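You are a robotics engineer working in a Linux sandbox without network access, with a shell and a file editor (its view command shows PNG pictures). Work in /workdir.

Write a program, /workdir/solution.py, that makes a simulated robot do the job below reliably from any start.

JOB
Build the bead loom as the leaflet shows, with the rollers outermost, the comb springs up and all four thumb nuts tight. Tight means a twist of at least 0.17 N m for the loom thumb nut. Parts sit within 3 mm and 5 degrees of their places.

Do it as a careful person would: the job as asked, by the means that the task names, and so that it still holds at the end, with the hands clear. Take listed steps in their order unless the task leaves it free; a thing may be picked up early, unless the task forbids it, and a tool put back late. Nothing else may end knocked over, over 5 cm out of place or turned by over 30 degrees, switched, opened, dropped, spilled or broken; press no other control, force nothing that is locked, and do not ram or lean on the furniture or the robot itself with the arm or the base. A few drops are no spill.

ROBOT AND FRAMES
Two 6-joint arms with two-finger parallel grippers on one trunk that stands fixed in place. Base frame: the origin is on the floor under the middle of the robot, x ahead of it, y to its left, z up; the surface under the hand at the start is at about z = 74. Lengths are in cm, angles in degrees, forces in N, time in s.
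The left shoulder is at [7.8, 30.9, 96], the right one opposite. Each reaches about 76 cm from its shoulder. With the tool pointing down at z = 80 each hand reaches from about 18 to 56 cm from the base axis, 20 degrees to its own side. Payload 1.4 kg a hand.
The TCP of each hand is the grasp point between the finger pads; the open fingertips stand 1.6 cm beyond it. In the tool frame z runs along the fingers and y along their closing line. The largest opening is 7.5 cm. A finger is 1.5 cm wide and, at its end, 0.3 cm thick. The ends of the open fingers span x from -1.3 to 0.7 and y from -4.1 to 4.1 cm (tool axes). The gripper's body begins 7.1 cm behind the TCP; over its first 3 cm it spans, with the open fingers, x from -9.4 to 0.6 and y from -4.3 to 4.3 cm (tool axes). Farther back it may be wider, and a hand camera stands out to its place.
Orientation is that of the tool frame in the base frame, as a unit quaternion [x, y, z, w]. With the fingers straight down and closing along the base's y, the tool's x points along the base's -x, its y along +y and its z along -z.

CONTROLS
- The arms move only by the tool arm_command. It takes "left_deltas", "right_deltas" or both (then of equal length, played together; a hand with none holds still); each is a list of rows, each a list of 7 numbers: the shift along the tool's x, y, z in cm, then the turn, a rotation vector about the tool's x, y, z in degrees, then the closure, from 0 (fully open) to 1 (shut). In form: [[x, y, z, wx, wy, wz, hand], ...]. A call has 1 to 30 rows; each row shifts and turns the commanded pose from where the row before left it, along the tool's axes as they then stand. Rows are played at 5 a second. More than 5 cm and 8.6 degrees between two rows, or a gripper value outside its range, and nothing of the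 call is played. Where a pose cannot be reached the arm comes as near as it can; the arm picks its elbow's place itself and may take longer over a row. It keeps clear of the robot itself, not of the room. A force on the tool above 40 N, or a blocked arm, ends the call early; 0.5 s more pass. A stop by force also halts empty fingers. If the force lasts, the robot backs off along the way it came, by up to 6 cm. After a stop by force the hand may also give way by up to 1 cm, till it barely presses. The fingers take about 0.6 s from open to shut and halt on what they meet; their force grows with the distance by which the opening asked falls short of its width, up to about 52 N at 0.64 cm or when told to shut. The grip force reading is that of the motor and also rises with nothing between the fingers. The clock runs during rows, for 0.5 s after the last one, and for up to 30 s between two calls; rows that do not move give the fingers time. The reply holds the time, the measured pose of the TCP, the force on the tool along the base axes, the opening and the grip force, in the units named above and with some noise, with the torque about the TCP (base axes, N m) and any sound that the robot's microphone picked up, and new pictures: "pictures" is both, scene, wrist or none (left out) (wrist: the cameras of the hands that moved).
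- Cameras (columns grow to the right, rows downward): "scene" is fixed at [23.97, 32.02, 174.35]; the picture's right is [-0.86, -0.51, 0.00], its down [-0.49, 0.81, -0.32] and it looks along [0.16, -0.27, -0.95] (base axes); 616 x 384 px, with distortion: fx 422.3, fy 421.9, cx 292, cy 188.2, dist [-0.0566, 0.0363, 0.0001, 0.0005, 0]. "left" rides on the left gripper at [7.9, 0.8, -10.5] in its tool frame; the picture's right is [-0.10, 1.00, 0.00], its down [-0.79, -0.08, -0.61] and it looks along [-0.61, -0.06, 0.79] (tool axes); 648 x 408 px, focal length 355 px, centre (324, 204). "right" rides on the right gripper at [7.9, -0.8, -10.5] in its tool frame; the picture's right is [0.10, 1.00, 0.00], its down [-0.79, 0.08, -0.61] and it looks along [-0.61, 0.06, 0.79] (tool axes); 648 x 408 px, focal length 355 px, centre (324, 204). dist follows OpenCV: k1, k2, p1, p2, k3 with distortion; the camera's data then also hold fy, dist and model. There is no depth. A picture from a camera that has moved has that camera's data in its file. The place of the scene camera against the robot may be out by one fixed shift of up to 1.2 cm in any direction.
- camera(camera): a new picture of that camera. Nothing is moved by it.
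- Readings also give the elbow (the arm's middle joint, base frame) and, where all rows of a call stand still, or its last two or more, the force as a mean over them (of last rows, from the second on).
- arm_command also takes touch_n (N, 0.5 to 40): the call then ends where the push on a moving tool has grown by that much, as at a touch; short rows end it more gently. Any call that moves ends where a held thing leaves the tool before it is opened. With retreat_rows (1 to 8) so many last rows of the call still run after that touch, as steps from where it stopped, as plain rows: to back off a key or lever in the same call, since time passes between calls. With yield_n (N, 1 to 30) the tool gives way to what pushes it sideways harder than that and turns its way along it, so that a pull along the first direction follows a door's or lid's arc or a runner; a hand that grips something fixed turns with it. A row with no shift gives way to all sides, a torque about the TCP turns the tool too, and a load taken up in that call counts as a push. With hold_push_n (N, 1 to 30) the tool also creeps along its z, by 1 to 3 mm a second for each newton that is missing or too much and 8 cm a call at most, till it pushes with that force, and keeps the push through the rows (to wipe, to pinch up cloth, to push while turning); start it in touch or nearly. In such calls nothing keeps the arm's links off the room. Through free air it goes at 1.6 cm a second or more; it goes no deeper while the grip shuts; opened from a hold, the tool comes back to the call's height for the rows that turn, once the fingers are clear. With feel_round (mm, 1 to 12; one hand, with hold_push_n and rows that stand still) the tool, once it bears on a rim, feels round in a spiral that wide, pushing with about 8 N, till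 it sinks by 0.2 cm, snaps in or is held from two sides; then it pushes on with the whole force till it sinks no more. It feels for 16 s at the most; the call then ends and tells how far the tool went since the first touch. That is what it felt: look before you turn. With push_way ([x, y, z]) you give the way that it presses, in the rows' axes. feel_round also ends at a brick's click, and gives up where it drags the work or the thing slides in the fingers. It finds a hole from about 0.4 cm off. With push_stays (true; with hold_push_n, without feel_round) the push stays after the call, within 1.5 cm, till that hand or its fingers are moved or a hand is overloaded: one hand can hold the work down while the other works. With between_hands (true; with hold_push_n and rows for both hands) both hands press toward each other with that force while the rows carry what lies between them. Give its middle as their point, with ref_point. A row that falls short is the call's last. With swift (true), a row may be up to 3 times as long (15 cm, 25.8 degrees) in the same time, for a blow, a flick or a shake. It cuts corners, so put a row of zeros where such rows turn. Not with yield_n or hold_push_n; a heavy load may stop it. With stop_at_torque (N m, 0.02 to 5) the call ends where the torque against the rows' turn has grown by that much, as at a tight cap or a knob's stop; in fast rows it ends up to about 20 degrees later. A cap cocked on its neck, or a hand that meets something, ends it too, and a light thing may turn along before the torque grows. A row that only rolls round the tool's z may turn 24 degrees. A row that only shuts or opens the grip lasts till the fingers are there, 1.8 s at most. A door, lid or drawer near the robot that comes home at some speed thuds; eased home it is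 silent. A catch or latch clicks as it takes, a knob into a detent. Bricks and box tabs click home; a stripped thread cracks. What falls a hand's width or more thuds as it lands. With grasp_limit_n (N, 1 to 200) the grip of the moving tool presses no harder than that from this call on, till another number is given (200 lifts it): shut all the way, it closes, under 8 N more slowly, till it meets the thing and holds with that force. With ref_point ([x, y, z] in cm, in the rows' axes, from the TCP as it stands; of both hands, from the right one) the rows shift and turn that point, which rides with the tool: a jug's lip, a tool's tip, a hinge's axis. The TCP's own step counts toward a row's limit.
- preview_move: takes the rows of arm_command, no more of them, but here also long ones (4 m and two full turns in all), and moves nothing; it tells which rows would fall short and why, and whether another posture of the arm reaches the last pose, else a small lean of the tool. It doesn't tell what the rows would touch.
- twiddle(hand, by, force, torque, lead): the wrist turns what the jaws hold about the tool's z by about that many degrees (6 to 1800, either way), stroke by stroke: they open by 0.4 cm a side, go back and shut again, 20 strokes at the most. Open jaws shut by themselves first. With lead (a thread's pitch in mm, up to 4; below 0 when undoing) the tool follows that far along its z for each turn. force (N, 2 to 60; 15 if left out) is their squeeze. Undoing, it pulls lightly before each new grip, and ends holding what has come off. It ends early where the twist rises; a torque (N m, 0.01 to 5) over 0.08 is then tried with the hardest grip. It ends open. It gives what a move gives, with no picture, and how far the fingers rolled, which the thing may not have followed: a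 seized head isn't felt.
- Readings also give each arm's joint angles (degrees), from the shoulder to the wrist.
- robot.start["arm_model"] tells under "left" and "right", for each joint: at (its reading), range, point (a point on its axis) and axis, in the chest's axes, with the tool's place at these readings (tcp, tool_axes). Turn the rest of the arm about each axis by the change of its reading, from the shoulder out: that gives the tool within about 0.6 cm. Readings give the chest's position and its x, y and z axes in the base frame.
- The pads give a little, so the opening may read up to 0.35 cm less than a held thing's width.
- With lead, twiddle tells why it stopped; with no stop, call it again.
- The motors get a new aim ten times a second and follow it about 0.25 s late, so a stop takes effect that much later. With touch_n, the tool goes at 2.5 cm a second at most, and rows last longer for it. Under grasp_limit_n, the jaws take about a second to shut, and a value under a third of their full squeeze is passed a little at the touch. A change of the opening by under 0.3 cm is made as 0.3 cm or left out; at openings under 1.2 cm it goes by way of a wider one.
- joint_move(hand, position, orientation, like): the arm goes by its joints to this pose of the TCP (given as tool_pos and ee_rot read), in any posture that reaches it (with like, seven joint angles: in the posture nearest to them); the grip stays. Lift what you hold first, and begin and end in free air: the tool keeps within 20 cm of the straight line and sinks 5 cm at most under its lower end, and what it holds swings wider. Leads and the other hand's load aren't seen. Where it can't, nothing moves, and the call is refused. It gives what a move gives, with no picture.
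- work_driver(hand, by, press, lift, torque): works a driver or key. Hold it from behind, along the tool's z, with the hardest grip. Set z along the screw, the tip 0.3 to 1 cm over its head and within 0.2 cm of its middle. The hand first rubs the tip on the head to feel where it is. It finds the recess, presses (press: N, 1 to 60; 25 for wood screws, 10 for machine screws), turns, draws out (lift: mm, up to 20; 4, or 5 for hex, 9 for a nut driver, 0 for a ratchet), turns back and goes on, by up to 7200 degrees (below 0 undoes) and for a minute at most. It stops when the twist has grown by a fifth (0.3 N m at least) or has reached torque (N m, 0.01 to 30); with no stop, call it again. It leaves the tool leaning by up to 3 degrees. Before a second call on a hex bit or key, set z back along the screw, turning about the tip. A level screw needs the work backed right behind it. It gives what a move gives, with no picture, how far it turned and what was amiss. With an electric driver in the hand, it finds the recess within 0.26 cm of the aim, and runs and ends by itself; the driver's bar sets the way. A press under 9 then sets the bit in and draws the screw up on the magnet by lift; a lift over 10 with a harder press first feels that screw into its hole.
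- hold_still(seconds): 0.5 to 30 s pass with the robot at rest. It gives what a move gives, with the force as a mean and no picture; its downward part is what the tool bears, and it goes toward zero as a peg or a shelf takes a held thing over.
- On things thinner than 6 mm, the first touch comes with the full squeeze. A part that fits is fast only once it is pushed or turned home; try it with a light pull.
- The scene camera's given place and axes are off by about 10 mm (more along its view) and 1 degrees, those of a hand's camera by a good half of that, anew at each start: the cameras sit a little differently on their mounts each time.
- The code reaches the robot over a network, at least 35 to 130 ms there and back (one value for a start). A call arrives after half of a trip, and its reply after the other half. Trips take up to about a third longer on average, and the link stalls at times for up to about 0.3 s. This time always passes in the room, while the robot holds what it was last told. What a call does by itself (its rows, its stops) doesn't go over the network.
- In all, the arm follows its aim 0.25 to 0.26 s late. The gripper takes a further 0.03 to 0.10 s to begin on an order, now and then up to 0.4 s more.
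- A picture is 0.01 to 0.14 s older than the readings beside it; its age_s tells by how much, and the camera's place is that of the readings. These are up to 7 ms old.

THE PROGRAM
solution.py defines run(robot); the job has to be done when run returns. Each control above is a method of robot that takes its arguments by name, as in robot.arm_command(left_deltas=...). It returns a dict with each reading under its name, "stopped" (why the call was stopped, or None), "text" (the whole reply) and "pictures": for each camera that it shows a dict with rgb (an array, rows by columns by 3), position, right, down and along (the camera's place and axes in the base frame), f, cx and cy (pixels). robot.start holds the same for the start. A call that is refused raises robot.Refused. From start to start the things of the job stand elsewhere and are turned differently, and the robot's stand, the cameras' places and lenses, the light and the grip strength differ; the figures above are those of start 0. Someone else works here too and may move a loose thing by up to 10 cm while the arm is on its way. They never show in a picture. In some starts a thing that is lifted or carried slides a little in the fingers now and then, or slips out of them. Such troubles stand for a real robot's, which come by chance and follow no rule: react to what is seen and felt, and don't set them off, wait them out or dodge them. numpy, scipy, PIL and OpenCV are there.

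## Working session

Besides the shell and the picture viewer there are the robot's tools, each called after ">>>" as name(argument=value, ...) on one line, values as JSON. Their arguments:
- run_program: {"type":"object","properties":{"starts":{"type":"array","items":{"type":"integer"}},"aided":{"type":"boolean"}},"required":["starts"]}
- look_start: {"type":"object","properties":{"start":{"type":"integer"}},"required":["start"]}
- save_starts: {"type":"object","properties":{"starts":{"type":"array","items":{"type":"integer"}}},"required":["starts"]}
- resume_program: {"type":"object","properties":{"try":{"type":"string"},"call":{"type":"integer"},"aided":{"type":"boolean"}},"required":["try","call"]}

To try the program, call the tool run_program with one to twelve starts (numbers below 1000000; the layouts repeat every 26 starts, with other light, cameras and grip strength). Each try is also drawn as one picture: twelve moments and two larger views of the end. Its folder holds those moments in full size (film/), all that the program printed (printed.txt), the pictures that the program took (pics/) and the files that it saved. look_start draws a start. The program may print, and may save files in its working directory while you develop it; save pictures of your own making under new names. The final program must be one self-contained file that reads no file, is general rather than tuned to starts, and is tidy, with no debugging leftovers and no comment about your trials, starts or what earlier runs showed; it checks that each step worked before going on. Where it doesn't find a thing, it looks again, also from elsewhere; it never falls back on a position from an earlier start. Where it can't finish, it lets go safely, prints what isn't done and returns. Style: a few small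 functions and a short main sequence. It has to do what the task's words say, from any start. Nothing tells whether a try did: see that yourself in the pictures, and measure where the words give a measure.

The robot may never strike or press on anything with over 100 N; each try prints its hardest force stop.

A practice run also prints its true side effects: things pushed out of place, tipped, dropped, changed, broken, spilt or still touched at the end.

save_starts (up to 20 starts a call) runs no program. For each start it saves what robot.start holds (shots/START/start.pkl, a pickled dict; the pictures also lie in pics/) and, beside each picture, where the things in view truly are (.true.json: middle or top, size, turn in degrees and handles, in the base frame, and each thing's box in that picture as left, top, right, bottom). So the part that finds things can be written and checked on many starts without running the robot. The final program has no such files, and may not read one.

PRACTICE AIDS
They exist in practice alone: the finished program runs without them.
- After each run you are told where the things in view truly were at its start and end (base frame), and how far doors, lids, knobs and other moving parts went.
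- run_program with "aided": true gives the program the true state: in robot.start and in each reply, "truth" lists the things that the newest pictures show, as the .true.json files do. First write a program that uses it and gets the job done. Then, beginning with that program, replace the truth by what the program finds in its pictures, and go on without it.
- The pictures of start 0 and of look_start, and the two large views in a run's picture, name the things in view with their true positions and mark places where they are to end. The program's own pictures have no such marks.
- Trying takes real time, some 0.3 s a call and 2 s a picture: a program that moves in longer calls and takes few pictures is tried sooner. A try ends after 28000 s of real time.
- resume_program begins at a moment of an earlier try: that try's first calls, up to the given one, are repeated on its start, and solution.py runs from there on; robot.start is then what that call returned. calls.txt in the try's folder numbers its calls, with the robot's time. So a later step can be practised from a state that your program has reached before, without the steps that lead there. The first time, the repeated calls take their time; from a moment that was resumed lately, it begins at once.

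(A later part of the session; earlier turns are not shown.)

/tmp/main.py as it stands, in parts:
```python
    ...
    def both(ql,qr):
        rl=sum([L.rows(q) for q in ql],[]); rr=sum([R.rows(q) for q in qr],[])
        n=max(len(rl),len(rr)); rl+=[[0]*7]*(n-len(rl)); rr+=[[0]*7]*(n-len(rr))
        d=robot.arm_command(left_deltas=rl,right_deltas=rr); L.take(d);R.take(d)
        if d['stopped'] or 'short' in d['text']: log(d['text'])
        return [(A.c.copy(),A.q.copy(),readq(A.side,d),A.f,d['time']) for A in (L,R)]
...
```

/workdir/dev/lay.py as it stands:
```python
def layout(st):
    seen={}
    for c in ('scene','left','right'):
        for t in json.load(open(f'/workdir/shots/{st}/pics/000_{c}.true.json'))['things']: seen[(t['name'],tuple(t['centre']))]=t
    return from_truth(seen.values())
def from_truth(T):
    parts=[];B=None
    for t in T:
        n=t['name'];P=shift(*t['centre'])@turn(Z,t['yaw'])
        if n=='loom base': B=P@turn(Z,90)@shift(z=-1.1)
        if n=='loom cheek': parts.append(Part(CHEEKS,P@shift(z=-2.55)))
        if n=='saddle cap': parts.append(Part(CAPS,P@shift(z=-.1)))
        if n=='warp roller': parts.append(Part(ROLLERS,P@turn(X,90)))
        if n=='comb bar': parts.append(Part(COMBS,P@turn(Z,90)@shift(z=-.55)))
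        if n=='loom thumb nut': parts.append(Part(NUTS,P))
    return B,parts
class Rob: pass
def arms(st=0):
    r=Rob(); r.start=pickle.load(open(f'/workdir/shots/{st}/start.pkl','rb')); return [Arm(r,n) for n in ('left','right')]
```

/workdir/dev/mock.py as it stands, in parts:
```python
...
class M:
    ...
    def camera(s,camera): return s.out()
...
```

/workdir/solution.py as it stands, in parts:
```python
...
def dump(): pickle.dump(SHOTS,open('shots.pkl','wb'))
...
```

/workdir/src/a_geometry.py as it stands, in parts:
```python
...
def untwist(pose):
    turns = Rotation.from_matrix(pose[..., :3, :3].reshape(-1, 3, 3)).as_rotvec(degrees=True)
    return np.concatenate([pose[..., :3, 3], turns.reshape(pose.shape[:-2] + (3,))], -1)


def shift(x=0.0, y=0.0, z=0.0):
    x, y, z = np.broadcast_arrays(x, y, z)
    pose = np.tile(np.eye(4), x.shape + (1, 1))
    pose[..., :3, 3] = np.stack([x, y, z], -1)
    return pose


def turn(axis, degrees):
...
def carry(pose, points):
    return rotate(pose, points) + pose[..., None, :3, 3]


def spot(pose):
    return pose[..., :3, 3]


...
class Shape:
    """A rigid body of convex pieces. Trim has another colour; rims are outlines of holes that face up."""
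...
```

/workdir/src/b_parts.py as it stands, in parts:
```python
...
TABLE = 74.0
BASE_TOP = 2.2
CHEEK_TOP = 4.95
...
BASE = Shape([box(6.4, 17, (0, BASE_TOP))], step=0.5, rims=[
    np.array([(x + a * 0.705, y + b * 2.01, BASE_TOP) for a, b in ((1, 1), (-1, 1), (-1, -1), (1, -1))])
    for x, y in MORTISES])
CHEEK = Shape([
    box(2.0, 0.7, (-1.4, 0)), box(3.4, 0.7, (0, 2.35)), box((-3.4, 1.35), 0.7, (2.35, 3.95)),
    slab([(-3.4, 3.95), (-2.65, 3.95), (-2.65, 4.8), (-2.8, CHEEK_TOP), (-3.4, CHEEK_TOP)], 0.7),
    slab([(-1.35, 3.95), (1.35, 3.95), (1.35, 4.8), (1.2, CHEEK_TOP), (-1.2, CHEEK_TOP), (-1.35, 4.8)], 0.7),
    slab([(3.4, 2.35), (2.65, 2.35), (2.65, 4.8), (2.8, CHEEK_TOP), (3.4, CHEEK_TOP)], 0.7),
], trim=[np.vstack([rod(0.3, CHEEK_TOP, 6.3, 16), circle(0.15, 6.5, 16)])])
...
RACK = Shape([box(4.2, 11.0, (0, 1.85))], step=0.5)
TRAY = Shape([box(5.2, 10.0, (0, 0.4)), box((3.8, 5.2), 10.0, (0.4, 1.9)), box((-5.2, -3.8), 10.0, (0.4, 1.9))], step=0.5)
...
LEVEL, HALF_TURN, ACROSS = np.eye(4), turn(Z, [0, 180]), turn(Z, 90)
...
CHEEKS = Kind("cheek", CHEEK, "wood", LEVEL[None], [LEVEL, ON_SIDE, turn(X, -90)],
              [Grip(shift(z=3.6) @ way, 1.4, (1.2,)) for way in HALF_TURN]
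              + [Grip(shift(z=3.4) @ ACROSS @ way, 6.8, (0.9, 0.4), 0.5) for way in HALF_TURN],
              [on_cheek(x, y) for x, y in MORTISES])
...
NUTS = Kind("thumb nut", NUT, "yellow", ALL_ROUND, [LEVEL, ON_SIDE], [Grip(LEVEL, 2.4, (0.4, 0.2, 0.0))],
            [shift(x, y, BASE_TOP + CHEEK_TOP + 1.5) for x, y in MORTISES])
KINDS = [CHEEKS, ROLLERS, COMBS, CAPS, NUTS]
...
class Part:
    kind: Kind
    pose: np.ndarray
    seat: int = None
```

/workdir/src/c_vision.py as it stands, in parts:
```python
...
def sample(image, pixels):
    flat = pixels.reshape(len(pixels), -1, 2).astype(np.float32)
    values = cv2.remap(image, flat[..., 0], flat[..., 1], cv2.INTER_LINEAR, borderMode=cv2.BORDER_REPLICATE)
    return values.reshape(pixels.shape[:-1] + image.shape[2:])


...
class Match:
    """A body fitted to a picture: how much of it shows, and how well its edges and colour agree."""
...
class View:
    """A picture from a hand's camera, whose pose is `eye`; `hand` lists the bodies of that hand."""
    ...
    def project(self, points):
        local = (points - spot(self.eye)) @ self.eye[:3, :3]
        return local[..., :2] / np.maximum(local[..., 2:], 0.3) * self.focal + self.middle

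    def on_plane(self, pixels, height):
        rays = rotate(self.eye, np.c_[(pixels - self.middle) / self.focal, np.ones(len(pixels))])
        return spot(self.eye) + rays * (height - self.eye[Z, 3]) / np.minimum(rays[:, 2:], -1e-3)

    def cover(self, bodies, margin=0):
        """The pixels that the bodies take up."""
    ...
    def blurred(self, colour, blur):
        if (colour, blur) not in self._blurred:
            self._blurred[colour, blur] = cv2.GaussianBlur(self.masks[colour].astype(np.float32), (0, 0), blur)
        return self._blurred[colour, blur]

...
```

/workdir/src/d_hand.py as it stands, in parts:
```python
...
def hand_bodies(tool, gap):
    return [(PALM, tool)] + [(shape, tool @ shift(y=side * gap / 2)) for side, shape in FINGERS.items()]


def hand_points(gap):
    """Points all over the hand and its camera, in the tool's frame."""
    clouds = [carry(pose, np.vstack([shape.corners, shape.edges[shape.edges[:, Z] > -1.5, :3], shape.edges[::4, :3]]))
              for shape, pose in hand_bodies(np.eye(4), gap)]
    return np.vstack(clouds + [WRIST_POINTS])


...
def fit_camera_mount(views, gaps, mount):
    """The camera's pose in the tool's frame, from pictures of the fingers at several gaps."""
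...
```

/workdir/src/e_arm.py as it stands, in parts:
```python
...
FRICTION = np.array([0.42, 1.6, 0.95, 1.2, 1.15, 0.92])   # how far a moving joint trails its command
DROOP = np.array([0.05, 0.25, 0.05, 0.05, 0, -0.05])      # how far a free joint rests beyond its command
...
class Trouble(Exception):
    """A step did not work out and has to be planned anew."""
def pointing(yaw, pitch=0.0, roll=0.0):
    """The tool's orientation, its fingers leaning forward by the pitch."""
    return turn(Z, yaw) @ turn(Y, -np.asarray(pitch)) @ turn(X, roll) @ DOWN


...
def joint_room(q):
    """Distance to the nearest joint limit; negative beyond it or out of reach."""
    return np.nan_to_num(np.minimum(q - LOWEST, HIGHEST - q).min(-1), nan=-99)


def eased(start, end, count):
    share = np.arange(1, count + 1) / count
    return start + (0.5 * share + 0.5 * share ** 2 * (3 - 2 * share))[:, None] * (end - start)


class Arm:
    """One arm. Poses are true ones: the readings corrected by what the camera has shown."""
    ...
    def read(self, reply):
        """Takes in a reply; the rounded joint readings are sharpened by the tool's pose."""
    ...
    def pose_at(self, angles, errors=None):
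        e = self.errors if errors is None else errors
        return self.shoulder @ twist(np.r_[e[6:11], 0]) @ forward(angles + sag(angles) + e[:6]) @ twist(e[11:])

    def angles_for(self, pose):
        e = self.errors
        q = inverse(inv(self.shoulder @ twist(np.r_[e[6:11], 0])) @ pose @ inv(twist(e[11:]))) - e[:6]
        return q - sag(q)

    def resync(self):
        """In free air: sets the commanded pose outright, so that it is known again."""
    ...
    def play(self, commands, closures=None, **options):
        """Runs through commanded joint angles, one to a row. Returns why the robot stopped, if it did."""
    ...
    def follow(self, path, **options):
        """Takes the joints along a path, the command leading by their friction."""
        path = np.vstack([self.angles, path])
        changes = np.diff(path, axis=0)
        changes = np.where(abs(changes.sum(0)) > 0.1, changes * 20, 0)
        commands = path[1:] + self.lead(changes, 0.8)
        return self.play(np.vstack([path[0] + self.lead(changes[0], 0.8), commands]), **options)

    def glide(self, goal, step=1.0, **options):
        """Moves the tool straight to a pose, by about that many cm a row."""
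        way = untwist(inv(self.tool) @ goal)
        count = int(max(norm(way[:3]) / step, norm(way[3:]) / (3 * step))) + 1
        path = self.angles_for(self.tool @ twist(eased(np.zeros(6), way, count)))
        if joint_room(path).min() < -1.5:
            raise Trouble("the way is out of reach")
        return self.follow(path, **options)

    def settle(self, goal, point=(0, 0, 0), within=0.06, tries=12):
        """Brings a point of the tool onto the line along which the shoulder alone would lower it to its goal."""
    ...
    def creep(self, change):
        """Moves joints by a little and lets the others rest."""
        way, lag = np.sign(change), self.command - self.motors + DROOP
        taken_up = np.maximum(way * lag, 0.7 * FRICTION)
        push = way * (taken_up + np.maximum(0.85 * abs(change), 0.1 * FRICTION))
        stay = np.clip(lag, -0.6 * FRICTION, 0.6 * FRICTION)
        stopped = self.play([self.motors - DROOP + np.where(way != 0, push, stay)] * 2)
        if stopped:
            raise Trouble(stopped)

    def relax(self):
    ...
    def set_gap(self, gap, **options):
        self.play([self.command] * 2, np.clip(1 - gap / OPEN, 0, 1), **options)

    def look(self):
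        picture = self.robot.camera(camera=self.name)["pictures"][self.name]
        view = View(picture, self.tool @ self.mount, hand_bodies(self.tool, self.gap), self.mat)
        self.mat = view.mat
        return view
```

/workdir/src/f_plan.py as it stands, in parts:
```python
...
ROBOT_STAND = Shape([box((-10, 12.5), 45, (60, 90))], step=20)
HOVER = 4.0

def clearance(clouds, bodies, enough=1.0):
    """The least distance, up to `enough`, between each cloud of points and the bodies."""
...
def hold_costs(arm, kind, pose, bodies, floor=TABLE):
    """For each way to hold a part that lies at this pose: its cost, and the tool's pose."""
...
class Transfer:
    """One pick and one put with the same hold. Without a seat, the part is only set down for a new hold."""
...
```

```bash
cd /workdir/src; python3 - <<'E'
s=open('e_arm.py').read()
s=s[:s.index("    def look(self):")]+'''    def points(self):
        """The hand and its load as points in the tool's frame."""
        load = [] if self.load is None else [carry(self.load.held, self.load.kind.shape.corners)]
        return np.vstack([hand_points(self.gap), *load])

    def way_out(self, angles, points):
        """Joint angles from these on up, till the hand is above everything on the table."""
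        tool = self.pose_at(angles)
        rise = max(SAFE_HEIGHT - carry(tool, points)[:, Z].min(), 0)
        path = self.angles_for(shift(z=np.linspace(0, rise, 2 + int(rise / 1.8))[1:]) @ tool)
        return np.vstack([angles, path[np.cumprod(joint_room(path) > 0) > 0]])

    def travel(self, goal, bodies):
        """Goes up, across and down to a pose, drawing the arm in on the way if it has to."""
        points, end = self.points(), self.angles_for(goal)
        if joint_room(end) < -1.5:
            raise Trouble("the pose is out of reach")
        near = norm(spot(goal) - spot(self.tool)) < 6 and abs(end - self.angles).max() < 25
        if near and clearance(carry(self.pose_at(eased(self.angles, end, 6)), points), bodies).min() > 0.8:
            path = eased(self.angles, end, 4)
        else:
            up, down = self.way_out(self.angles, points), self.way_out(end, points)[::-1]
            middle = (up[-1] + down[0]) / 2
            ways = [self.across([up[-1], middle * (1 - pull) + pull * np.r_[middle[0], FOLDED[1:4], middle[4:]], down[0]], points)
                    for pull in (0, 0.4, 0.8)]
            across = max(ways, key=lambda way: clearance(carry(self.pose_at(way), points), bodies, 2.0).min().round(1))
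            path = np.vstack([up[1:], across, down[1:]])
        self.check(self.follow(path))

    def across(self, stations, points):
        first, middle, last = stations
        count = 2 + int(max((abs(last - first) / [3.5, 4, 6, 6, 6, 6]).max(), norm(middle - (first + last) / 2) / 3))
        share = eased(np.zeros(1), np.ones(1), count)
        path = first + share * (last - first) + 4 * share * (1 - share) * (middle - (first + last) / 2)
        path = np.vstack([first, path])
        for _ in range(3):
            poses = self.pose_at(path)
            lack = np.maximum(SAFE_HEIGHT - carry(poses, points)[..., Z].min(1), 0)
            path[:, 1] -= np.degrees(lack / norm(spot(poses) - spot(self.shoulder), axis=1))
        return path

    def check(self, stopped):
        if stopped:
            raise Trouble(stopped)

    def look(self):
        """Lets the joints come to rest and takes a picture."""
        lag = np.clip(self.command - self.motors + DROOP, -0.6 * FRICTION, 0.6 * FRICTION)
        self.play([self.motors - DROOP + lag], pictures="wrist")
        pictures = self.reply.get("pictures") or self.robot.camera(camera=self.name)["pictures"]
        view = View(pictures[self.name], self.tool @ self.mount, hand_bodies(self.tool, self.gap), self.mat)
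        self.mat = view.mat
        return view


'''
s=s.replace('''        stopped = self.play([self.motors - DROOP + np.where(way != 0, push, stay)] * 2)
        if stopped:
            raise Trouble(stopped)
''','''        self.check(self.play([self.motors - DROOP + np.where(way != 0, push, stay)] * 2))
''')
s=s.replace('''        return self.follow(path, **options)

    def settle''','''        self.check(self.follow(path, **options))

    def settle''')
s=s.replace('''DOUBT =''','''FOLDED = np.array([25, -2, 96, 76, 0, 0.0])
SAFE_HEIGHT = TABLE + 11
DOUBT =''')
open('e_arm.py','w').write(s)
s=open('b_parts.py').read()
s=s.replace('''    seat: int = None
''','''    seat: int = None
    held: np.ndarray = None     # its pose in the tool's frame while a hand has it

    @property
    def body(self):
        return self.kind.shape, self.pose
''')
s=s.replace('''ROOM =''','''RACK_SLOTS = shift(0, np.array([-8.25, -2.75, 2.75, 8.25]), 2.0)
FULL_RACK = Shape(RACK.pieces, trim=[carry(slot, box(3.4, 0.7, (-0.15, CHEEK_TOP))) for slot in RACK_SLOTS], step=0.5)
ROOM =''')
open('b_parts.py','w').write(s)
E
cat >> f_plan.py <<'E'
def best_transfer(arms, part, tables, place, seat=None):
    """The cheapest direct transfer between two places, given each arm's table of holds at both."""
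    options = []
    for arm in arms:
        (pick_costs, picks), (put_costs, puts) = tables(arm, part), tables(arm, place)
        costs = pick_costs + put_costs + part.kind.costs
        hold = costs.argmin()
        options.append(Transfer(arm, part, hold, picks[hold], puts[hold], seat, costs[hold]))
    return min(options, key=lambda transfer: transfer.cost)


def table_of_holds(bodies_for):
    """A function that gives an arm's holds on a part, and works each out only once."""
    known = {}

    def tables(arm, part):
        if (arm, part) not in known:
            floor = min(TABLE, carry(part.pose, part.kind.shape.corners)[:, Z].min())
            known[arm, part] = hold_costs(arm, part.kind, part.pose, bodies_for(part), floor)
        return known[arm, part]
    return tables


def plan_next(bench, kind):
    """The transfer to make next so that all loose parts of a kind get to their seats most easily."""
    parts = sorted(bench.loose(kind), key=lambda part: part.pose[X, 3])
    seats = {seat: Part(kind, bench.base @ kind.seats[seat]) for seat in bench.free_seats(kind)}
    now = table_of_holds(lambda part: bench.bodies(part) if part in parts else bench.bodies(*parts))
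    later = table_of_holds(lambda part: bench.bodies(*parts))

    def cost(part, seat, tables):
        ends = sum(min(tables(arm, end)[0].min() for arm in bench.arms) for end in (part, seats[seat]))
        return min(best_transfer(bench.arms, part, tables, seats[seat]).cost, ends + REGRIP_COST, 99)

    def rest(part, seat):
        others = [other for other in parts if other is not part]
        return min(sum(cost(*pair, later) for pair in zip(others, order))
                   for order in itertools.permutations(set(seats) - {seat}))

    open_seats = [seat for seat in seats if seat < 2 or seat - 2 not in seats]
    part, seat = min(itertools.product(parts, open_seats), key=lambda pair: cost(*pair, now) + rest(*pair) + 0.05 * parts.index(pair[0]))
    direct = best_transfer(bench.arms, part, now, seats[seat], seat)
    if direct.cost < REGRIP_COST:
        return direct
    return plan_regrip(bench, part, seats[seat], direct)


def plan_regrip(bench, part, seated, direct):
    """The first transfer of the cheapest chain of transfers from where the part lies to its seat."""
    tables = table_of_holds(lambda _: bench.bodies(part))
    kind, best = part.kind, direct
    for rests in (kind.rests[:1], kind.rests):
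        stops = [Part(kind, pose) for pose in bench.free_places(part, rests)]
        to_go = {stop: best_transfer(bench.arms, stop, tables, seated).cost for stop in stops}
        if len(rests) > 1:
            good = [stop for stop in stops if np.isfinite(to_go[stop])]
            to_go = {stop: min([to_go[stop]] + [best_transfer(bench.arms, stop, tables, other).cost + to_go[other] + REGRIP_COST / 2
                                                for other in good]) for stop in stops}
        for stop in stops:
            first = best_transfer(bench.arms, part, tables, stop)
            first.cost += to_go[stop] + REGRIP_COST / 2
            best = min(best, first, key=lambda transfer: transfer.cost)
        if np.isfinite(best.cost):
            return best
    raise Trouble(f"no way to bring a {kind.name} to its place")


E
sed -i 's/^HOVER = 4.0/HOVER = 4.0\nREGRIP_COST = 5.0/' f_plan.py
cat > g_bench.py <<'E'
# ---------------------------------------------------------------- what lies on the bench

LYING = (0.5, 0.5, 0.25, 1.0, 1.0, 6.0)
CALIBRATION_VIEWS = [  # place on the base, then yaw from the arm's heading, pitch, roll and distance
    (0, 2, 0, 15, 0, 34), (0, 9, 55, 5, 0, 27), (0, 10, -60, 8, 0, 25), (2, -8, 0, 40, 0, 27),
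    (0, -6, -35, 28, 15, 29), (-1, 11, 10, -3, -15, 24), (0, 3, 40, 30, -12, 24), (0, 11, -15, 25, 20, 23)]
SURVEY_VIEWS = [  # place relative to the base, on the arm's own side, and yaw from the arm's heading
    (-2, 31, 0), (11, 26, 0), (13, 8, 0), (-4, 42, -30), (-11, 12, -35), (7, 38, 25), (13, 15, -45),
    (-9, 28, 50), (-6, 52, 0), (13, 0, 35), (0, 22, -60), (-11, 0, 0), (4, 44, -50), (15, 22, 45)]


def viewpoint(arm, target, yaw, pitch, roll, distance, bodies):
    """A reachable pose, near the one asked for, whose camera sees the target just clear of the fingertips."""
    heading = np.degrees(np.arctan2(*(np.array(target) - spot(arm.shoulder))[1::-1]))
    yaws, pitches, distances = np.meshgrid(np.arange(-60, 61, 15), np.arange(-30, 41, 5), np.arange(-3, 16, 3))
    change = ((yaws / 30) ** 2 + (pitches / 12) ** 2 + (distances / 6) ** 2).ravel()
    sight = spot(arm.mount) + (distance + distances.reshape(-1, 1)) * [-0.43, 0, 0.9]
    poses = shift(*target) @ pointing(heading + yaw + yaws.ravel(), pitch + pitches.ravel(), roll) @ shift(*-sight.T)
    usable = np.flatnonzero(joint_room(arm.angles_for(poses)) > 3)
    for index in usable[change[usable].argsort()]:
        cloud = carry(poses[index:index + 1], arm.points())
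        if cloud[..., Z].min() > SAFE_HEIGHT - 1 and clearance(cloud, bodies, 3.0)[0] > 2.9:
            return poses[index]
    return None


def patches(mask, least):
    """The pixels of each connected patch of a mask, the largest first."""
    closed = cv2.morphologyEx(mask.astype(np.uint8), cv2.MORPH_CLOSE, np.ones((5, 5)))
    count, labels = cv2.connectedComponents(cv2.morphologyEx(closed, cv2.MORPH_OPEN, np.ones((3, 3))))
    found = [np.argwhere(labels == label)[:, ::-1] for label in np.flatnonzero(np.bincount(labels.ravel()) >= least) if label]
    return sorted(found, key=len, reverse=True)


def find_on_patch(view, shape, colour, pixels, rests, height, bodies, spread=(0.6, 0.6, 0.4, 1.5, 1.5, 8)):
    """The best match of a body to a coloured patch, over its ways to lie on a top of that height."""
    best, mask = Match(LEVEL), view.blurred(colour, 1)
    unknown = view.cover([*view.hand, *bodies]) & ~view.masks[colour]
    mask = np.where(unknown, 0.5, mask).astype(np.float32)
    for rank, rest in enumerate(rests):
        middle = carry(rest, shape.centre)[0]
        places = view.on_plane(pixels[RANDOM.integers(len(pixels), size=(1500, 2))].mean(1), height + middle[Z])
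        poses = shift(places[:, X], places[:, Y], height) @ turn(Z, RANDOM.uniform(0, 360, 1500)) @ shift(*-middle[:2]) @ rest
        fill = sample(mask, view.project(carry(poses, shape.core))).mean(1)
        for pose in poses[np.argsort(-fill)[:4]]:
            match = view.locate(shape, colour, pose, spread, bodies)
            if match.score > best.score + 0.05 * (rank > 0):
                best = match
            if best.edges > 0.85 and best.colour > 0.85 and shape is not CHEEK:
                break
    return best


class Bench:
    """The two arms, and what they know of the things on the table."""

    def __init__(self, robot):
        self.arms = [Arm(robot, "left"), Arm(robot, "right")]
        self.base = self.room = self.rack = self.tray = None
        self.parts, self.working = [], None

    def loose(self, kind):
        return [part for part in self.parts if part.kind is kind and part.seat is None]

    def free_seats(self, kind):
        taken = {part.seat for part in self.parts if part.kind is kind}
        return [seat for seat in range(len(kind.seats)) if seat not in taken]

    def bodies(self, *without):
        fixed = [(ROBOT_STAND, LEVEL), (ROOM, self.room), (BASE, self.base), (RACK, self.rack), (TRAY, self.tray)]
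        parts = [part.body for part in self.parts if part not in without and part.held is None]
        return [(shape, pose) for shape, pose in fixed if pose is not None] + parts

    def free_places(self, part, rests):
        """Poses in which a part could be set down, on the base or before it, clear of all else."""
        tops = [(0, y, BASE_TOP) for y in (-4, 4)] + [(-11.5, y, 0) for y in (-6, 6)]
        yaws = [0] if part.kind is NUTS else np.arange(0, 360 / len(part.kind.alike[:2]), 30)
        shape, poses = part.kind.shape, []
        for (x, y, z), yaw, rest in itertools.product(tops, yaws, rests):
            pose = self.base @ shift(x, y, z) @ turn(Z, yaw) @ shift(*-carry(rest, shape.centre)[0, :2]) @ rest
            cloud = carry(pose, np.vstack([shape.corners, shape.edges[::3, :3]]))
            others = [body for body in self.bodies(part) if z == 0 or body[0] is not BASE]
            on_top = abs(carry(inv(self.base), cloud)[:, X] - x).max() < (5.5 if z else 4)
            if on_top and clearance(cloud[None], others, 1.5)[0] > 1.2:
                poses.append(pose)
        return poses

    def use(self, arm):
        """Makes this the working arm, and gets the other out of its way."""
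        if self.working is not arm:
            if self.working is not None:
                self.park(self.working)
            self.working = arm

    def park(self, arm):
        arm.travel(arm.pose_at(FOLDED * [arm.side, 1, 1, 1, 1, 1]), self.bodies())

    def view_from(self, arm, target, yaw=0, pitch=10, roll=0, distance=33):
        pose = viewpoint(arm, target, yaw, pitch, roll, distance, self.bodies())
        if pose is None:
            return None
        self.use(arm)
        arm.travel(pose, self.bodies())
        return arm.look()

    def find_base(self, arm):
        """Looks over the middle of the table till the base shows, and fits the camera to the fingers there."""
        for x, y, yaw in [(43, 7, 0), (43, 7, 25), (40, 14, 0), (46, 0, 0), (43, 7, -25)]:
            target = (x, y, TABLE) if self.base is None else spot(self.base)
            view = self.view_from(arm, target, yaw * arm.side + 20 * arm.side, 15, 0, 42)
            if view is None:
                continue
            arm.set_gap(2.6)
            narrow, gap = arm.look(), arm.gap
            arm.set_gap(OPEN)
            share, mount = fit_camera_mount([view, narrow], [arm.gap, gap], arm.mount)
            if share < 0.6:
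                continue
            arm.mount = mount
            view = arm.look()
            matches = [find_on_patch(view, BASE, "wood", pixels, [LEVEL], TABLE, [], (1.5, 1.5, 1.5, 3, 3, 4))
                       for pixels in patches(view.masks["wood"], 6000)[:2]]
            match = max(matches, key=lambda m: m.score, default=Match(LEVEL))
            if match.edges > 0.75 and match.seen > 100 and match.colour > 0.7:
                pose = match.pose @ HALF_TURN[int(match.pose[X, X] < 0)]
                return view, pose
        raise Trouble("the base is not to be seen")

    def calibrate(self, arm):
        """Learns the arm's errors from pictures of the base, taken from all round."""
        view, pose = self.find_base(arm)
        if self.base is None:
            self.base = self.room = shift(pose[X, 3], pose[Y, 3], TABLE) @ turn(Z, untwist(pose)[5])
        sightings = []

        def note(view, match):
            spread = inv(match.information + np.eye(6) * 0.01) * 0.12 + np.diag(np.repeat([0.04, 0.07], 3) ** 2)
            sightings.append((arm.angles, inv(view.eye) @ match.pose @ shift(*BASE.centre), np.linalg.cholesky(inv(spread)).T))
            angles, seen, weights = map(np.array, zip(*sightings))

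            def misses(errors):
                expected = inv(arm.pose_at(angles, errors) @ arm.mount) @ self.base @ shift(*BASE.centre)
                return (weights @ untwist(inv(seen) @ expected)[..., None]).ravel()
            fit = least_squares(lambda e: np.r_[np.arcsinh(misses(e) / 3) * 3, e / DOUBT], arm.errors)
            arm.errors = fit.x

        note(view, view.locate(BASE, "wood", pose, (1, 1, 1, 2, 2, 2), axes=pose))
        for extra, (x, y, yaw, pitch, roll, distance) in itertools.product((0, 20), CALIBRATION_VIEWS):
            if len(sightings) > len(CALIBRATION_VIEWS):
                break
            target = spot(self.base @ shift(x, y * arm.side, BASE_TOP))
            view = self.view_from(arm, target, (yaw + extra) * arm.side, pitch, roll * arm.side, distance)
            doubt = max(0.3, 2.0 / len(sightings))
            match = view and view.locate(BASE, "wood", self.base, np.repeat([doubt, 1.5 * doubt], 3), axes=self.base)
            if match and match.edges > 0.8 and match.seen > 60:
                note(view, match)
        if len(sightings) < 5:
            raise Trouble("the base shows too badly to calibrate by")

    def on_table(self, point):
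        x, y, z = carry(inv(self.room), point)[0]
        return -17.5 < x < 26 and x + abs(y) < 63 and abs(y) < 68 and -1 < z < 8

    def missing(self):
        return [kind for kind in KINDS if sum(part.kind is kind for part in self.parts) < len(kind.seats)]

    def note_holders(self, view, arm):
        """Finds the rack with its cheeks, or the tray, whichever is on this arm's side."""
        if (self.rack if arm.side > 0 else self.tray) is not None:
            return
        shape = FULL_RACK if arm.side > 0 else TRAY
        spread = cv2.morphologyEx(view.masks["brown"].astype(np.uint8), cv2.MORPH_OPEN, np.ones((3, 3)))
        pixels = np.argwhere(spread)[:, ::-1]
        places = carry(inv(self.room), view.on_plane(pixels, TABLE + 1.5))
        pixels = pixels[(abs(places[:, X]) < 15) & (places[:, Y] * arm.side > 18) & (places[:, Y] * arm.side < 50)]
        if len(pixels) < 1500:
            return
        match = find_on_patch(view, shape, "brown", pixels, [LEVEL], TABLE, [part.body for part in self.parts], (1.2, 1.2, 0.15, 0.3, 0.3, 8))
        if match.edges < 0.55 or match.seen < 60:
            return
        if arm.side < 0:
            self.tray = match.pose
            return
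        self.rack = match.pose
        cheeks = [Part(CHEEKS, self.rack @ slot) for slot in RACK_SLOTS]
        self.parts += cheeks
        for cheek in cheeks * 2:
            ways = [view.locate(CHEEK, "wood", cheek.pose @ way, (0.2, 0.2, 0.1, 0.3, 0.3, 1), self.bodies(cheek)) for way in HALF_TURN]
            cheek.pose = max(ways, key=lambda m: m.score).pose

    def note_parts(self, view):
        """Adds the parts that the picture shows and that were not known."""
        for kind in self.missing():
            if kind is CHEEKS and self.rack is None:
                continue
            for _ in range(2):
                known = [part.body for part in self.parts if part.kind is kind] + [(BASE, self.base)] * (kind is CHEEKS)
                for pixels in patches(view.masks[kind.colour] & ~view.cover(known, 5), 120)[:7]:
                    place = view.on_plane(pixels.mean(0)[None], TABLE + 1)
                    if kind not in self.missing() or not self.on_table(place):
                        continue
                    over_base = (abs(carry(inv(self.base), place)[0, :2]) < [9, 19]).all()
                    matches = [find_on_patch(view, kind.shape, kind.colour, pixels, kind.rests, TABLE + height, self.bodies())
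                               for height in (0.2, BASE_TOP)[:1 + over_base]]
                    match = max(matches, key=lambda m: m.score)
                    if match.good and self.is_new(kind, match.pose):
                        self.parts.append(Part(kind, match.pose))

    def is_new(self, kind, pose):
        core = carry(pose, kind.shape.core)
        inside = [(shape.distances(carry(inv(other), core)).min(1) < 0).mean() for shape, other in self.bodies()]
        return self.on_table(spot(pose)[None]) and max(inside) < 0.3

    def survey(self, near=None):
        """Looks over the table, from one place after another, till every part is known."""
        views = [(arm, spot(self.room @ shift(x, y * arm.side)), yaw * arm.side)
                 for group in (SURVEY_VIEWS[:3], SURVEY_VIEWS[3:]) for arm in self.arms[::-1] for x, y, yaw in group]
        if near is not None:
            views.sort(key=lambda view: norm(view[1] - near))
            views = [(self.working, near, yaw) for yaw in (0, 40, -40)] + views
        for arm, target, yaw in views:
            if not self.missing():
                return
            view = self.view_from(arm, target, yaw)
            if view:
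                self.note_parts(view)
                if near is None:
                    self.note_holders(view, arm)


E
cd ..; cat > dev/hooks.py <<'E'
# ---- dev hooks
import pickle,time,traceback,os
np.set_printoptions(precision=2,suppress=True,linewidth=200)
LOG=open('log.txt','w'); T0=time.time(); CALLS=[0]; SIM=[0]; VIEWS=[]
def log(*a): print('[%d %.0fs]'%(CALLS[0],SIM[0]),*a,file=LOG,flush=True)
def fmt(T): return '%s'%untwist(T)
NAMES={id(v):k for k,v in list(globals().items()) if isinstance(v,Shape)}
class Spy:
    def __init__(s,r): s.r=r; s.start=r.start; s.Refused=r.Refused; s.truth=r.start.get('truth')
    def __getattr__(s,n):
        def f(**k):
            try: d=getattr(s.r,n)(**k)
            except s.r.Refused as e: CALLS[0]+=1; log('REFUSED',n,e); raise
            CALLS[0]+=1; SIM[0]=d.get('time',SIM[0]); s.truth=d.get('truth') or s.truth
            t=d['text']; extra=[l for l in t.split('\n') if not l.startswith(('time:','left_','right_','chest','picture'))and l.strip()]
            if d.get('stopped') or (extra and n!='camera'): log('TEXT',n,d.get('stopped'),extra)
            return d
        return f
_vinit=View.__init__
def vinit(s,picture,eye,hand,mat):
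    _vinit(s,picture,eye,hand,mat); s.n=len(VIEWS); VIEWS.append(1)
    pickle.dump(dict(pic={k:(cv2.imencode('.png',v)[1] if k=='rgb' else v) for k,v in picture.items()},eye=eye,tool=hand[0][1],gap=2*abs((inv(hand[0][1])@hand[1][1])[1,3]),mat=mat),open('v%03d.pkl'%s.n,'wb'))
View.__init__=vinit
MATCHES=[]
_locate=View.locate
def locate(s,shape,colour,guess,spread,bodies=(),axes=None):
    m=_locate(s,shape,colour,guess,spread,bodies,axes); MATCHES.append((s.n,NAMES.get(id(shape),'FRAME'),guess,m.pose,m.seen,m.edges,m.colour,spread))
    if traceback.extract_stack()[-2].name!='find_on_patch': log('  v%d'%s.n,NAMES.get(id(shape),'FRAME'),'n%d e%.2f c%.2f'%(m.seen,m.edges,m.colour),'at',spot(m.pose),'d',spot(m.pose)-spot(guess),untwist(m.pose@inv(guess))[3:])
    return m
View.locate=locate
_fop=find_on_patch
def find_on_patch(view,shape,colour,pixels,*a,**k):
    m=_fop(view,shape,colour,pixels,*a,**k); log('  v%d patch'%view.n,NAMES.get(id(shape)),len(pixels),'n%d e%.2f c%.2f'%(m.seen,m.edges,m.colour),fmt(m.pose)); return m
_settle=Arm.settle
def settle(s,*a,**k):
    c=CALLS[0]; r=_settle(s,*a,**k); log('  settle %.2f in %d'%(r,CALLS[0]-c),'lag',s.command-s.motors); return r
Arm.settle=settle
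def snapshot(b):
    return dict(calls=CALLS[0],arms=[{k:v for k,v in vars(a).items() if k not in('robot','reply','load')} for a in b.arms],loads=[b.parts.index(a.load) if a.load else None for a in b.arms],
        fixed={k:v for k,v in vars(b).items() if k not in('arms','parts','working')},working=b.working and b.working.name,
        parts=[(KINDS.index(p.kind),{k:v for k,v in vars(p).items() if k!='kind'}) for p in b.parts])
def checkpoint(b,tag=''):
    pickle.dump(snapshot(b),open('state%04d.pkl'%CALLS[0],'wb')); pickle.dump(MATCHES,open('matches.pkl','wb')); log('CHECKPOINT',tag,'real %.0f cpu %.0f'%(time.time()-T0,time.process_time()))
def restore(robot,S):
    b=Bench(robot); vars(b).update(S['fixed']); b.parts=[Part(KINDS[k],**v) for k,v in S['parts']]; CALLS[0]=S['calls']
    for a,v,l in zip(b.arms,S['arms'],S['loads']): vars(a).update(v); a.load=None if l is None else b.parts[l]
    b.working={a.name:a for a in b.arms}.get(S['working']); return b
def show(b):
    log('base',fmt(b.base),'rack',b.rack is not None and fmt(b.rack),'tray',b.tray is not None and fmt(b.tray))
    for p in b.parts: log('   ',p.kind.name,p.seat,carry(p.pose,p.kind.shape.centre)[0],untwist(p.pose)[3:])
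E
cat > dev/build.py <<'E'
# usage: build.py main.py [state.pkl]  -> solution.py with dev hooks
import sys,glob,base64
s=''.join(open(f).read() for f in sorted(glob.glob('/workdir/src/*.py')))
if len(sys.argv)>1:
    s+='\n'+open('/workdir/dev/hooks.py').read()
    s+='\nSTATE=%s\n'%('pickle.loads(__import__("base64").b64decode(%r))'%base64.b64encode(open(sys.argv[2],'rb').read()) if len(sys.argv)>2 else None)
    s+=open(sys.argv[1]).read()
    s+='''
def run(robot):
    try: main(Spy(robot))
    except Exception: log(traceback.format_exc()); print(traceback.format_exc()[-600:])
    pickle.dump(MATCHES,open('matches.pkl','wb')); log('END real %.0f cpu %.0f'%(time.time()-T0,time.process_time()))
'''
open('/workdir/solution.py','w').write(s.rstrip()+'\n'); compile(s,'solution.py','exec')
E
cat > dev/m1.py <<'E'
def main(robot):
    b=Bench(robot)
    for a in b.arms: a.resync()
    b.park(b.arms[1])
    for a in b.arms:
        b.calibrate(a); log(a.name,a.errors,untwist(a.mount))
    checkpoint(b); b.survey(); show(b); checkpoint(b)
E
python3 dev/build.py dev/m1.py; cat > /tmp/a.py <<'E'
exec(open('/workdir/dev/lib.py').read()); exec(open('/workdir/dev/lay.py').read())
for st in (0,3,24,17):
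    B,parts=layout(st); AR=arms(st); bodies=[(ROBOT_STAND,LEVEL),(ROOM,B)]
    for a in AR:
        o=[]
        p=viewpoint(a,(43,7,74),20*a.side,15,0,42,bodies); print(spot(p),a.angles_for(p))
        for x,y,yaw,pitch,roll,d in CALIBRATION_VIEWS:
            p=viewpoint(a,spot(B@shift(x,y*a.side,2.2)),yaw*a.side,pitch,roll*a.side,d,bodies); o.append(None if p is None else a.angles_for(p).round().astype(int).tolist())
        print(o)
        print([viewpoint(a,spot(B@shift(x,y*a.side)),yaw*a.side,10,0,33,bodies) is not None for x,y,yaw in SURVEY_VIEWS], spot(a.pose_at(FOLDED*[a.side,1,1,1,1,1])))
E
python3 /tmp/a.py
```

```text
[26.36  9.71 97.77] [-44.97  -0.66 104.7   62.85   8.19  32.2 ]
[[-28, 12, 99, 53, 0, 1], [-21, 36, 74, 66, 4, 58], [-15, 33, 84, 59, -7, -62], [-37, 9, 131, -1, 1, 1], [-33, 11, 121, 16, -4, -32], [-8, 43, 70, 69, -15, 1], [-32, 12, 119, 22, 9, 41], [-32, 3, 130, 22, 21, 1]]
[True, True, True, True, True, True, True, True, True, True, True, True, True, True] [ 29.34  40.88 102.16]
[27.41  0.58 97.77] [ 55.05  18.11  82.7   65.53  -7.5  -29.19]
[[41, 30, 75, 60, 0, -1], [37, 57, 38, 82, -4, -57], [31, 48, 58, 70, 7, 62], [47, 27, 106, 6, -1, -1], [45, 29, 95, 23, 3, 32], [25, 52, 55, 70, 15, -2], [44, 27, 98, 28, -8, -40], [46, 14, 116, 23, -19, 1]]
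[True, True, True, True, True, True, True, True, True, True, True, True, True, True] [ 29.34 -40.88 102.16]
[26.36  9.71 97.77] [-44.97  -0.66 104.7   62.85   8.19  32.2 ]
[[-31, -12, 124, 53, 0, 2], [-22, 12, 109, 56, 4, 59], [-14, 10, 117, 50, -7, -63], [-27, -11, 150, 3, -18, -22], [-37, -12, 144, 16, -4, -33], [-4, 20, 107, 56, -15, -2], [-26, -9, 138, 28, -4, 21], [-39, -8, 135, 42, 22, 9]]
[True, True, True, True, True, True, True, True, True, True, True, True, True, True] [ 29.34  40.88 102.16]
[27.41  0.58 97.77] [ 55.05  18.11  82.7   65.53  -7.5  -29.19]
[[53, 19, 91, 55, 0, -1], [48, 37, 72, 67, -4, -58], [43, 33, 84, 59, 7, 62], [57, 20, 117, 2, -1, -1], [55, 22, 107, 19, 4, 32], [36, 43, 71, 68, 15, -1], [51, 16, 114, 22, 1, -23], [60, 7, 122, 31, -21, -1]]
[True, True, True, True, True, True, True, True, True, True, True, True, True, True] [ 29.34 -40.88 102.16]
[26.36  9.71 97.77] [-44.97  -0.66 104.7   62.85   8.19  32.2 ]
[[-35, 20, 89, 55, 0, 1], [-29, 43, 62, 71, 4, 57], [-24, 39, 74, 63, -7, -62], [-42, 18, 120, 1, 1, 1], [-40, 20, 110, 19, -4, -32], [-17, 50, 58, 74, -15, 2], [-39, 19, 110, 24, 9, 41], [-40, 8, 124, 22, 20, 0]]
[True, True, True, True, True, True, True, True, True, True, True, True, True, True] [ 29.34  40.88 102.16]
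[27.41  0.58 97.77] [ 55.05  18.11  82.7   65.53  -7.5  -29.19]
[[35, 20, 89, 55, 0, -1], [29, 43, 62, 71, -4, -57], [24, 39, 74, 63, 7, 62], [42, 18, 120, 1, -1, -1], [40, 20, 110, 19, 4, 32], [17, 50, 58, 74, 15, -2], [39, 19, 110, 24, -9, -41], [40, 8, 124, 22, -20, 0]]
[True, True, True, True, True, True, True, True, True, True, True, True, True, True] [ 29.34 -40.88 102.16]
[26.36  9.71 97.77] [-44.97  -0.66 104.7   62.85   8.19  32.2 ]
[[-17, -3, 116, 52, 0, 2], [-8, 23, 94, 59, 4, 58], [-1, 21, 102, 53, -7, -62], [-29, -9, 150, -1, 1, 1], [-24, -7, 140, 15, -4, -32], [8, 32, 90, 61, -15, 0], [-21, -3, 135, 21, 10, 43], [-22, -7, 140, 24, 22, 5]]
[True, True, True, True, True, True, True, True, True, True, True, True, True, True] [ 29.34  40.88 102.16]
[27.41  0.58 97.77] [ 55.05  18.11  82.7   65.53  -7.5  -29.19]
[[51, 45, 50, 69, 0, -1], [53, 61, 31, 80, -13, -61], [41, 58, 40, 75, 12, 64], [55, 38, 87, 13, -1, -1], [54, 42, 74, 32, 3, 31], [38, 58, 43, 72, 14, -18], [54, 37, 81, 34, -8, -40], [56, 22, 106, 25, -19, 3]]
[True, True, True, True, True, True, True, True, True, True, True, True, True, True] [ 29.34 -40.88 102.16]
```

>>> run_program(starts=[0,3,13,19])

```text
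start 0: the program ran to its end; ended at 163 s after 70 calls; force stops 0; side effects: none; picture: runs/010_start0/film.png
truly, at the start (base frame, cm): loom base middle [47.3, 7.1, 75.1], turned -90.0 degrees; loom cheek middle [47.6, 34.6, 78.5], turned -69.0 degrees; saddle cap middle [61.5, 22.6, 74.7], turned -87.0 degrees; loom cheek middle [52.8, 36.6, 78.5], turned 111.0 degrees; saddle cap middle [60.7, 1.1, 74.7], turned -74.0 degrees; loom cheek middle [57.9, 38.5, 78.5], turned -69.0 degrees; saddle cap middle [63.3, -19.7, 74.7], turned 169.0 degrees; loom cheek middle [63.1, 40.5, 78.5], turned -69.0 degrees; saddle cap middle [61.1, -32.2, 74.7], turned 48.0 degrees; warp roller middle [42.3, -16.7, 75.9], turned -90.0 degrees; comb bar middle [42.3, -26.9, 75.9], turned -90.0 degrees; warp roller middle [42.3, -22.1, 75.9], turned -90.0 degrees; comb bar middle [42.3, -31.5, 75.9], turned -90.0 degrees; loom thumb nut middle [34.3, -37.8, 74.7], turned -52.0 degrees; loom thumb nut middle [58.8, -12.8, 74.7], turned -26.0 degrees; loom thumb nut middle [53.1, -36.3, 74.7], turned -46.0 degrees
truly, at the end (base frame, cm): loom base middle [47.3, 7.1, 75.1], turned -90.0 degrees; loom cheek middle [47.6, 34.6, 78.5], turned -69.0 degrees; saddle cap middle [61.5, 22.6, 74.7], turned -87.0 degrees; loom cheek middle [52.8, 36.6, 78.5], turned 111.0 degrees; saddle cap middle [60.7, 1.1, 74.7], turned -74.0 degrees; loom cheek middle [57.9, 38.5, 78.5], turned -69.0 degrees; saddle cap middle [63.3, -19.7, 74.7], turned 169.0 degrees; loom cheek middle [63.1, 40.5, 78.5], turned -69.0 degrees; saddle cap middle [61.1, -32.2, 74.7], turned 48.0 degrees; warp roller middle [42.3, -16.7, 75.9], turned -90.0 degrees; comb bar middle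 [42.3, -26.9, 75.9], turned -90.0 degrees; warp roller middle [42.3, -22.1, 75.9], turned -90.0 degrees; comb bar middle [42.3, -31.5, 75.9], turned -90.0 degrees; loom thumb nut middle [34.3, -37.8, 74.7], turned -52.0 degrees; loom thumb nut middle [58.8, -12.8, 74.7], turned -26.0 degrees; loom thumb nut middle [53.1, -36.3, 74.7], turned -46.0 degrees

start 3: the program ran to its end; ended at 152 s after 68 calls; force stops 0; side effects: none; picture: runs/010_start3/film.png
truly, at the start (base frame, cm): loom base middle [36.7, 10.6, 75.1], turned -90.0 degrees; loom cheek middle [28.9, 39.5, 78.5], turned -84.0 degrees; saddle cap middle [48.1, 32.8, 74.7], turned 48.0 degrees; loom cheek middle [34.4, 40.1, 78.5], turned 96.0 degrees; saddle cap middle [51.4, 14.7, 74.7], turned -91.0 degrees; loom cheek middle [39.8, 40.7, 78.5], turned -84.0 degrees; saddle cap middle [51.7, 4.0, 74.7], turned -97.0 degrees; loom cheek middle [45.3, 41.3, 78.5], turned -84.0 degrees; saddle cap middle [52.2, -27.4, 74.7], turned 89.0 degrees; warp roller middle [46.8, -9.1, 75.2], turned -45.0 degrees; comb bar middle [45.1, -25.6, 75.2], turned -37.0 degrees; warp roller middle [31.7, -18.6, 75.9], turned -90.0 degrees; comb bar middle [25.6, -33.6, 75.2], turned 42.0 degrees; loom thumb nut middle [49.3, -33.7, 74.7], turned 55.0 degrees; loom thumb nut middle [55.0, -17.7, 74.7], turned -113.0 degrees; loom thumb nut middle [50.5, -15.6, 74.7], turned -131.0 degrees
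truly, at the end (base frame, cm): loom base middle [36.7, 10.6, 75.1], turned -90.0 degrees; loom cheek middle [28.9, 39.5, 78.5], turned -84.0 degrees; saddle cap middle [48.1, 32.8, 74.7], turned 48.0 degrees; loom cheek middle [34.4, 40.1, 78.5], turned 96.0 degrees; saddle cap middle [51.4, 14.7, 74.7], turned -91.0 degrees; loom cheek middle [39.8, 40.7, 78.5], turned -84.0 degrees; saddle cap middle [51.7, 4.0, 74.7], turned -97.0 degrees; loom cheek middle [45.3, 41.3, 78.5], turned -84.0 degrees; saddle cap middle [52.2, -27.4, 74.7], turned 89.0 degrees; warp roller middle [46.8, -9.1, 75.2], turned -45.0 degrees; comb bar middle [45.1, -25.6, 75.2], turned -37.0 degrees; warp roller middle [31.7, -18.6, 75.9], turned -90.0 degrees; comb bar middle [25.6, -33.6, 75.2], turned 42.0 degrees; loom thumb nut middle [49.3, -33.7, 74.7], turned 55.0 degrees; loom thumb nut middle [55.0, -17.7, 74.7], turned -113.0 degrees; loom thumb nut middle [50.5, -15.6, 74.7], turned -131.0 degrees

start 13: the program ran to its end; ended at 158 s after 68 calls; force stops 0; side effects: none; picture: runs/010_start13/film.png
truly, at the start (base frame, cm): loom base middle [43.8, 10.6, 75.1], turned -90.0 degrees; loom cheek middle [39.4, 44.5, 78.5], turned -124.0 degrees; saddle cap middle [57.9, 25.0, 74.7], turned -88.0 degrees; loom cheek middle [43.9, 41.4, 78.5], turned 56.0 degrees; saddle cap middle [57.0, 15.7, 74.7], turned -92.0 degrees; loom cheek middle [48.5, 38.4, 78.5], turned -124.0 degrees; saddle cap middle [57.3, 5.6, 74.7], turned -90.0 degrees; loom cheek middle [53.0, 35.3, 78.5], turned -124.0 degrees; saddle cap middle [57.8, -4.7, 74.7], turned -84.0 degrees; warp roller middle [31.1, -12.0, 75.2], turned 179.0 degrees; comb bar middle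 [35.9, -34.3, 75.2], turned 165.0 degrees; warp roller middle [59.5, -25.6, 75.2], turned -82.0 degrees; comb bar middle [45.9, -33.9, 75.2], turned 52.0 degrees; loom thumb nut middle [63.3, -16.2, 74.7], turned -138.0 degrees; loom thumb nut middle [49.0, -22.5, 74.7], turned -140.0 degrees; loom thumb nut middle [54.0, -11.5, 74.7], turned -102.0 degrees
truly, at the end (base frame, cm): loom base middle [43.8, 10.6, 75.1], turned -90.0 degrees; loom cheek middle [39.4, 44.5, 78.5], turned -124.0 degrees; saddle cap middle [57.9, 25.0, 74.7], turned -88.0 degrees; loom cheek middle [43.9, 41.4, 78.5], turned 56.0 degrees; saddle cap middle [57.0, 15.7, 74.7], turned -92.0 degrees; loom cheek middle [48.5, 38.4, 78.5], turned -124.0 degrees; saddle cap middle [57.3, 5.6, 74.7], turned -90.0 degrees; loom cheek middle [53.0, 35.3, 78.5], turned -124.0 degrees; saddle cap middle [57.8, -4.7, 74.7], turned -84.0 degrees; warp roller middle [31.1, -12.0, 75.2], turned 179.0 degrees; comb bar middle [35.9, -34.3, 75.2], turned 165.0 degrees; warp roller middle [59.5, -25.6, 75.2], turned -82.0 degrees; comb bar middle [45.9, -33.9, 75.2], turned 52.0 degrees; loom thumb nut middle [63.3, -16.2, 74.7], turned -138.0 degrees; loom thumb nut middle [49.0, -22.5, 74.7], turned -140.0 degrees; loom thumb nut middle [54.0, -11.5, 74.7], turned -102.0 degrees

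start 19: the program ran to its end; ended at 185 s after 78 calls; force stops 0; side effects: none; picture: runs/010_start19/film.png
truly, at the start (base frame, cm): loom base middle [47.3, 14.2, 75.1], turned -90.0 degrees; loom cheek middle [40.6, 43.9, 78.5], turned -86.0 degrees; saddle cap middle [62.3, 30.2, 74.7], turned -105.0 degrees; loom cheek middle [46.1, 44.3, 78.5], turned 94.0 degrees; saddle cap middle [33.7, -0.3, 74.7], turned 129.0 degrees; loom cheek middle [51.5, 44.7, 78.5], turned -86.0 degrees; saddle cap middle [62.2, 13.5, 74.7], turned -81.0 degrees; loom cheek middle [57.0, 45.2, 78.5], turned -86.0 degrees; saddle cap middle [62.2, -0.3, 74.7], turned -104.0 degrees; warp roller middle [33.6, -11.7, 75.2], turned 150.0 degrees; comb bar middle [66.3, -20.4, 75.2], turned 162.0 degrees; warp roller middle [42.3, -15.0, 75.9], turned -90.0 degrees; comb bar middle [35.2, -29.1, 75.2], turned 179.0 degrees; loom thumb nut middle [54.4, -8.4, 74.7], turned -173.0 degrees; loom thumb nut middle [64.7, -8.3, 74.7], turned -124.0 degrees; loom thumb nut middle [50.8, -29.5, 74.7], turned -80.0 degrees
truly, at the end (base frame, cm): loom base middle [47.3, 14.2, 75.1], turned -90.0 degrees; loom cheek middle [40.6, 43.9, 78.5], turned -86.0 degrees; saddle cap middle [62.3, 30.2, 74.7], turned -105.0 degrees; loom cheek middle [46.1, 44.3, 78.5], turned 94.0 degrees; saddle cap middle [33.7, -0.3, 74.7], turned 129.0 degrees; loom cheek middle [51.5, 44.7, 78.5], turned -86.0 degrees; saddle cap middle [62.2, 13.5, 74.7], turned -81.0 degrees; loom cheek middle [57.0, 45.2, 78.5], turned -86.0 degrees; saddle cap middle [62.2, -0.3, 74.7], turned -104.0 degrees; warp roller middle [33.6, -11.7, 75.2], turned 150.0 degrees; comb bar middle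 [66.3, -20.4, 75.2], turned 162.0 degrees; warp roller middle [42.3, -15.0, 75.9], turned -90.0 degrees; comb bar middle [35.2, -29.1, 75.2], turned 179.0 degrees; loom thumb nut middle [54.4, -8.4, 74.7], turned -173.0 degrees; loom thumb nut middle [64.7, -8.3, 74.7], turned -124.0 degrees; loom thumb nut middle [50.8, -29.5, 74.7], turned -80.0 degrees
```

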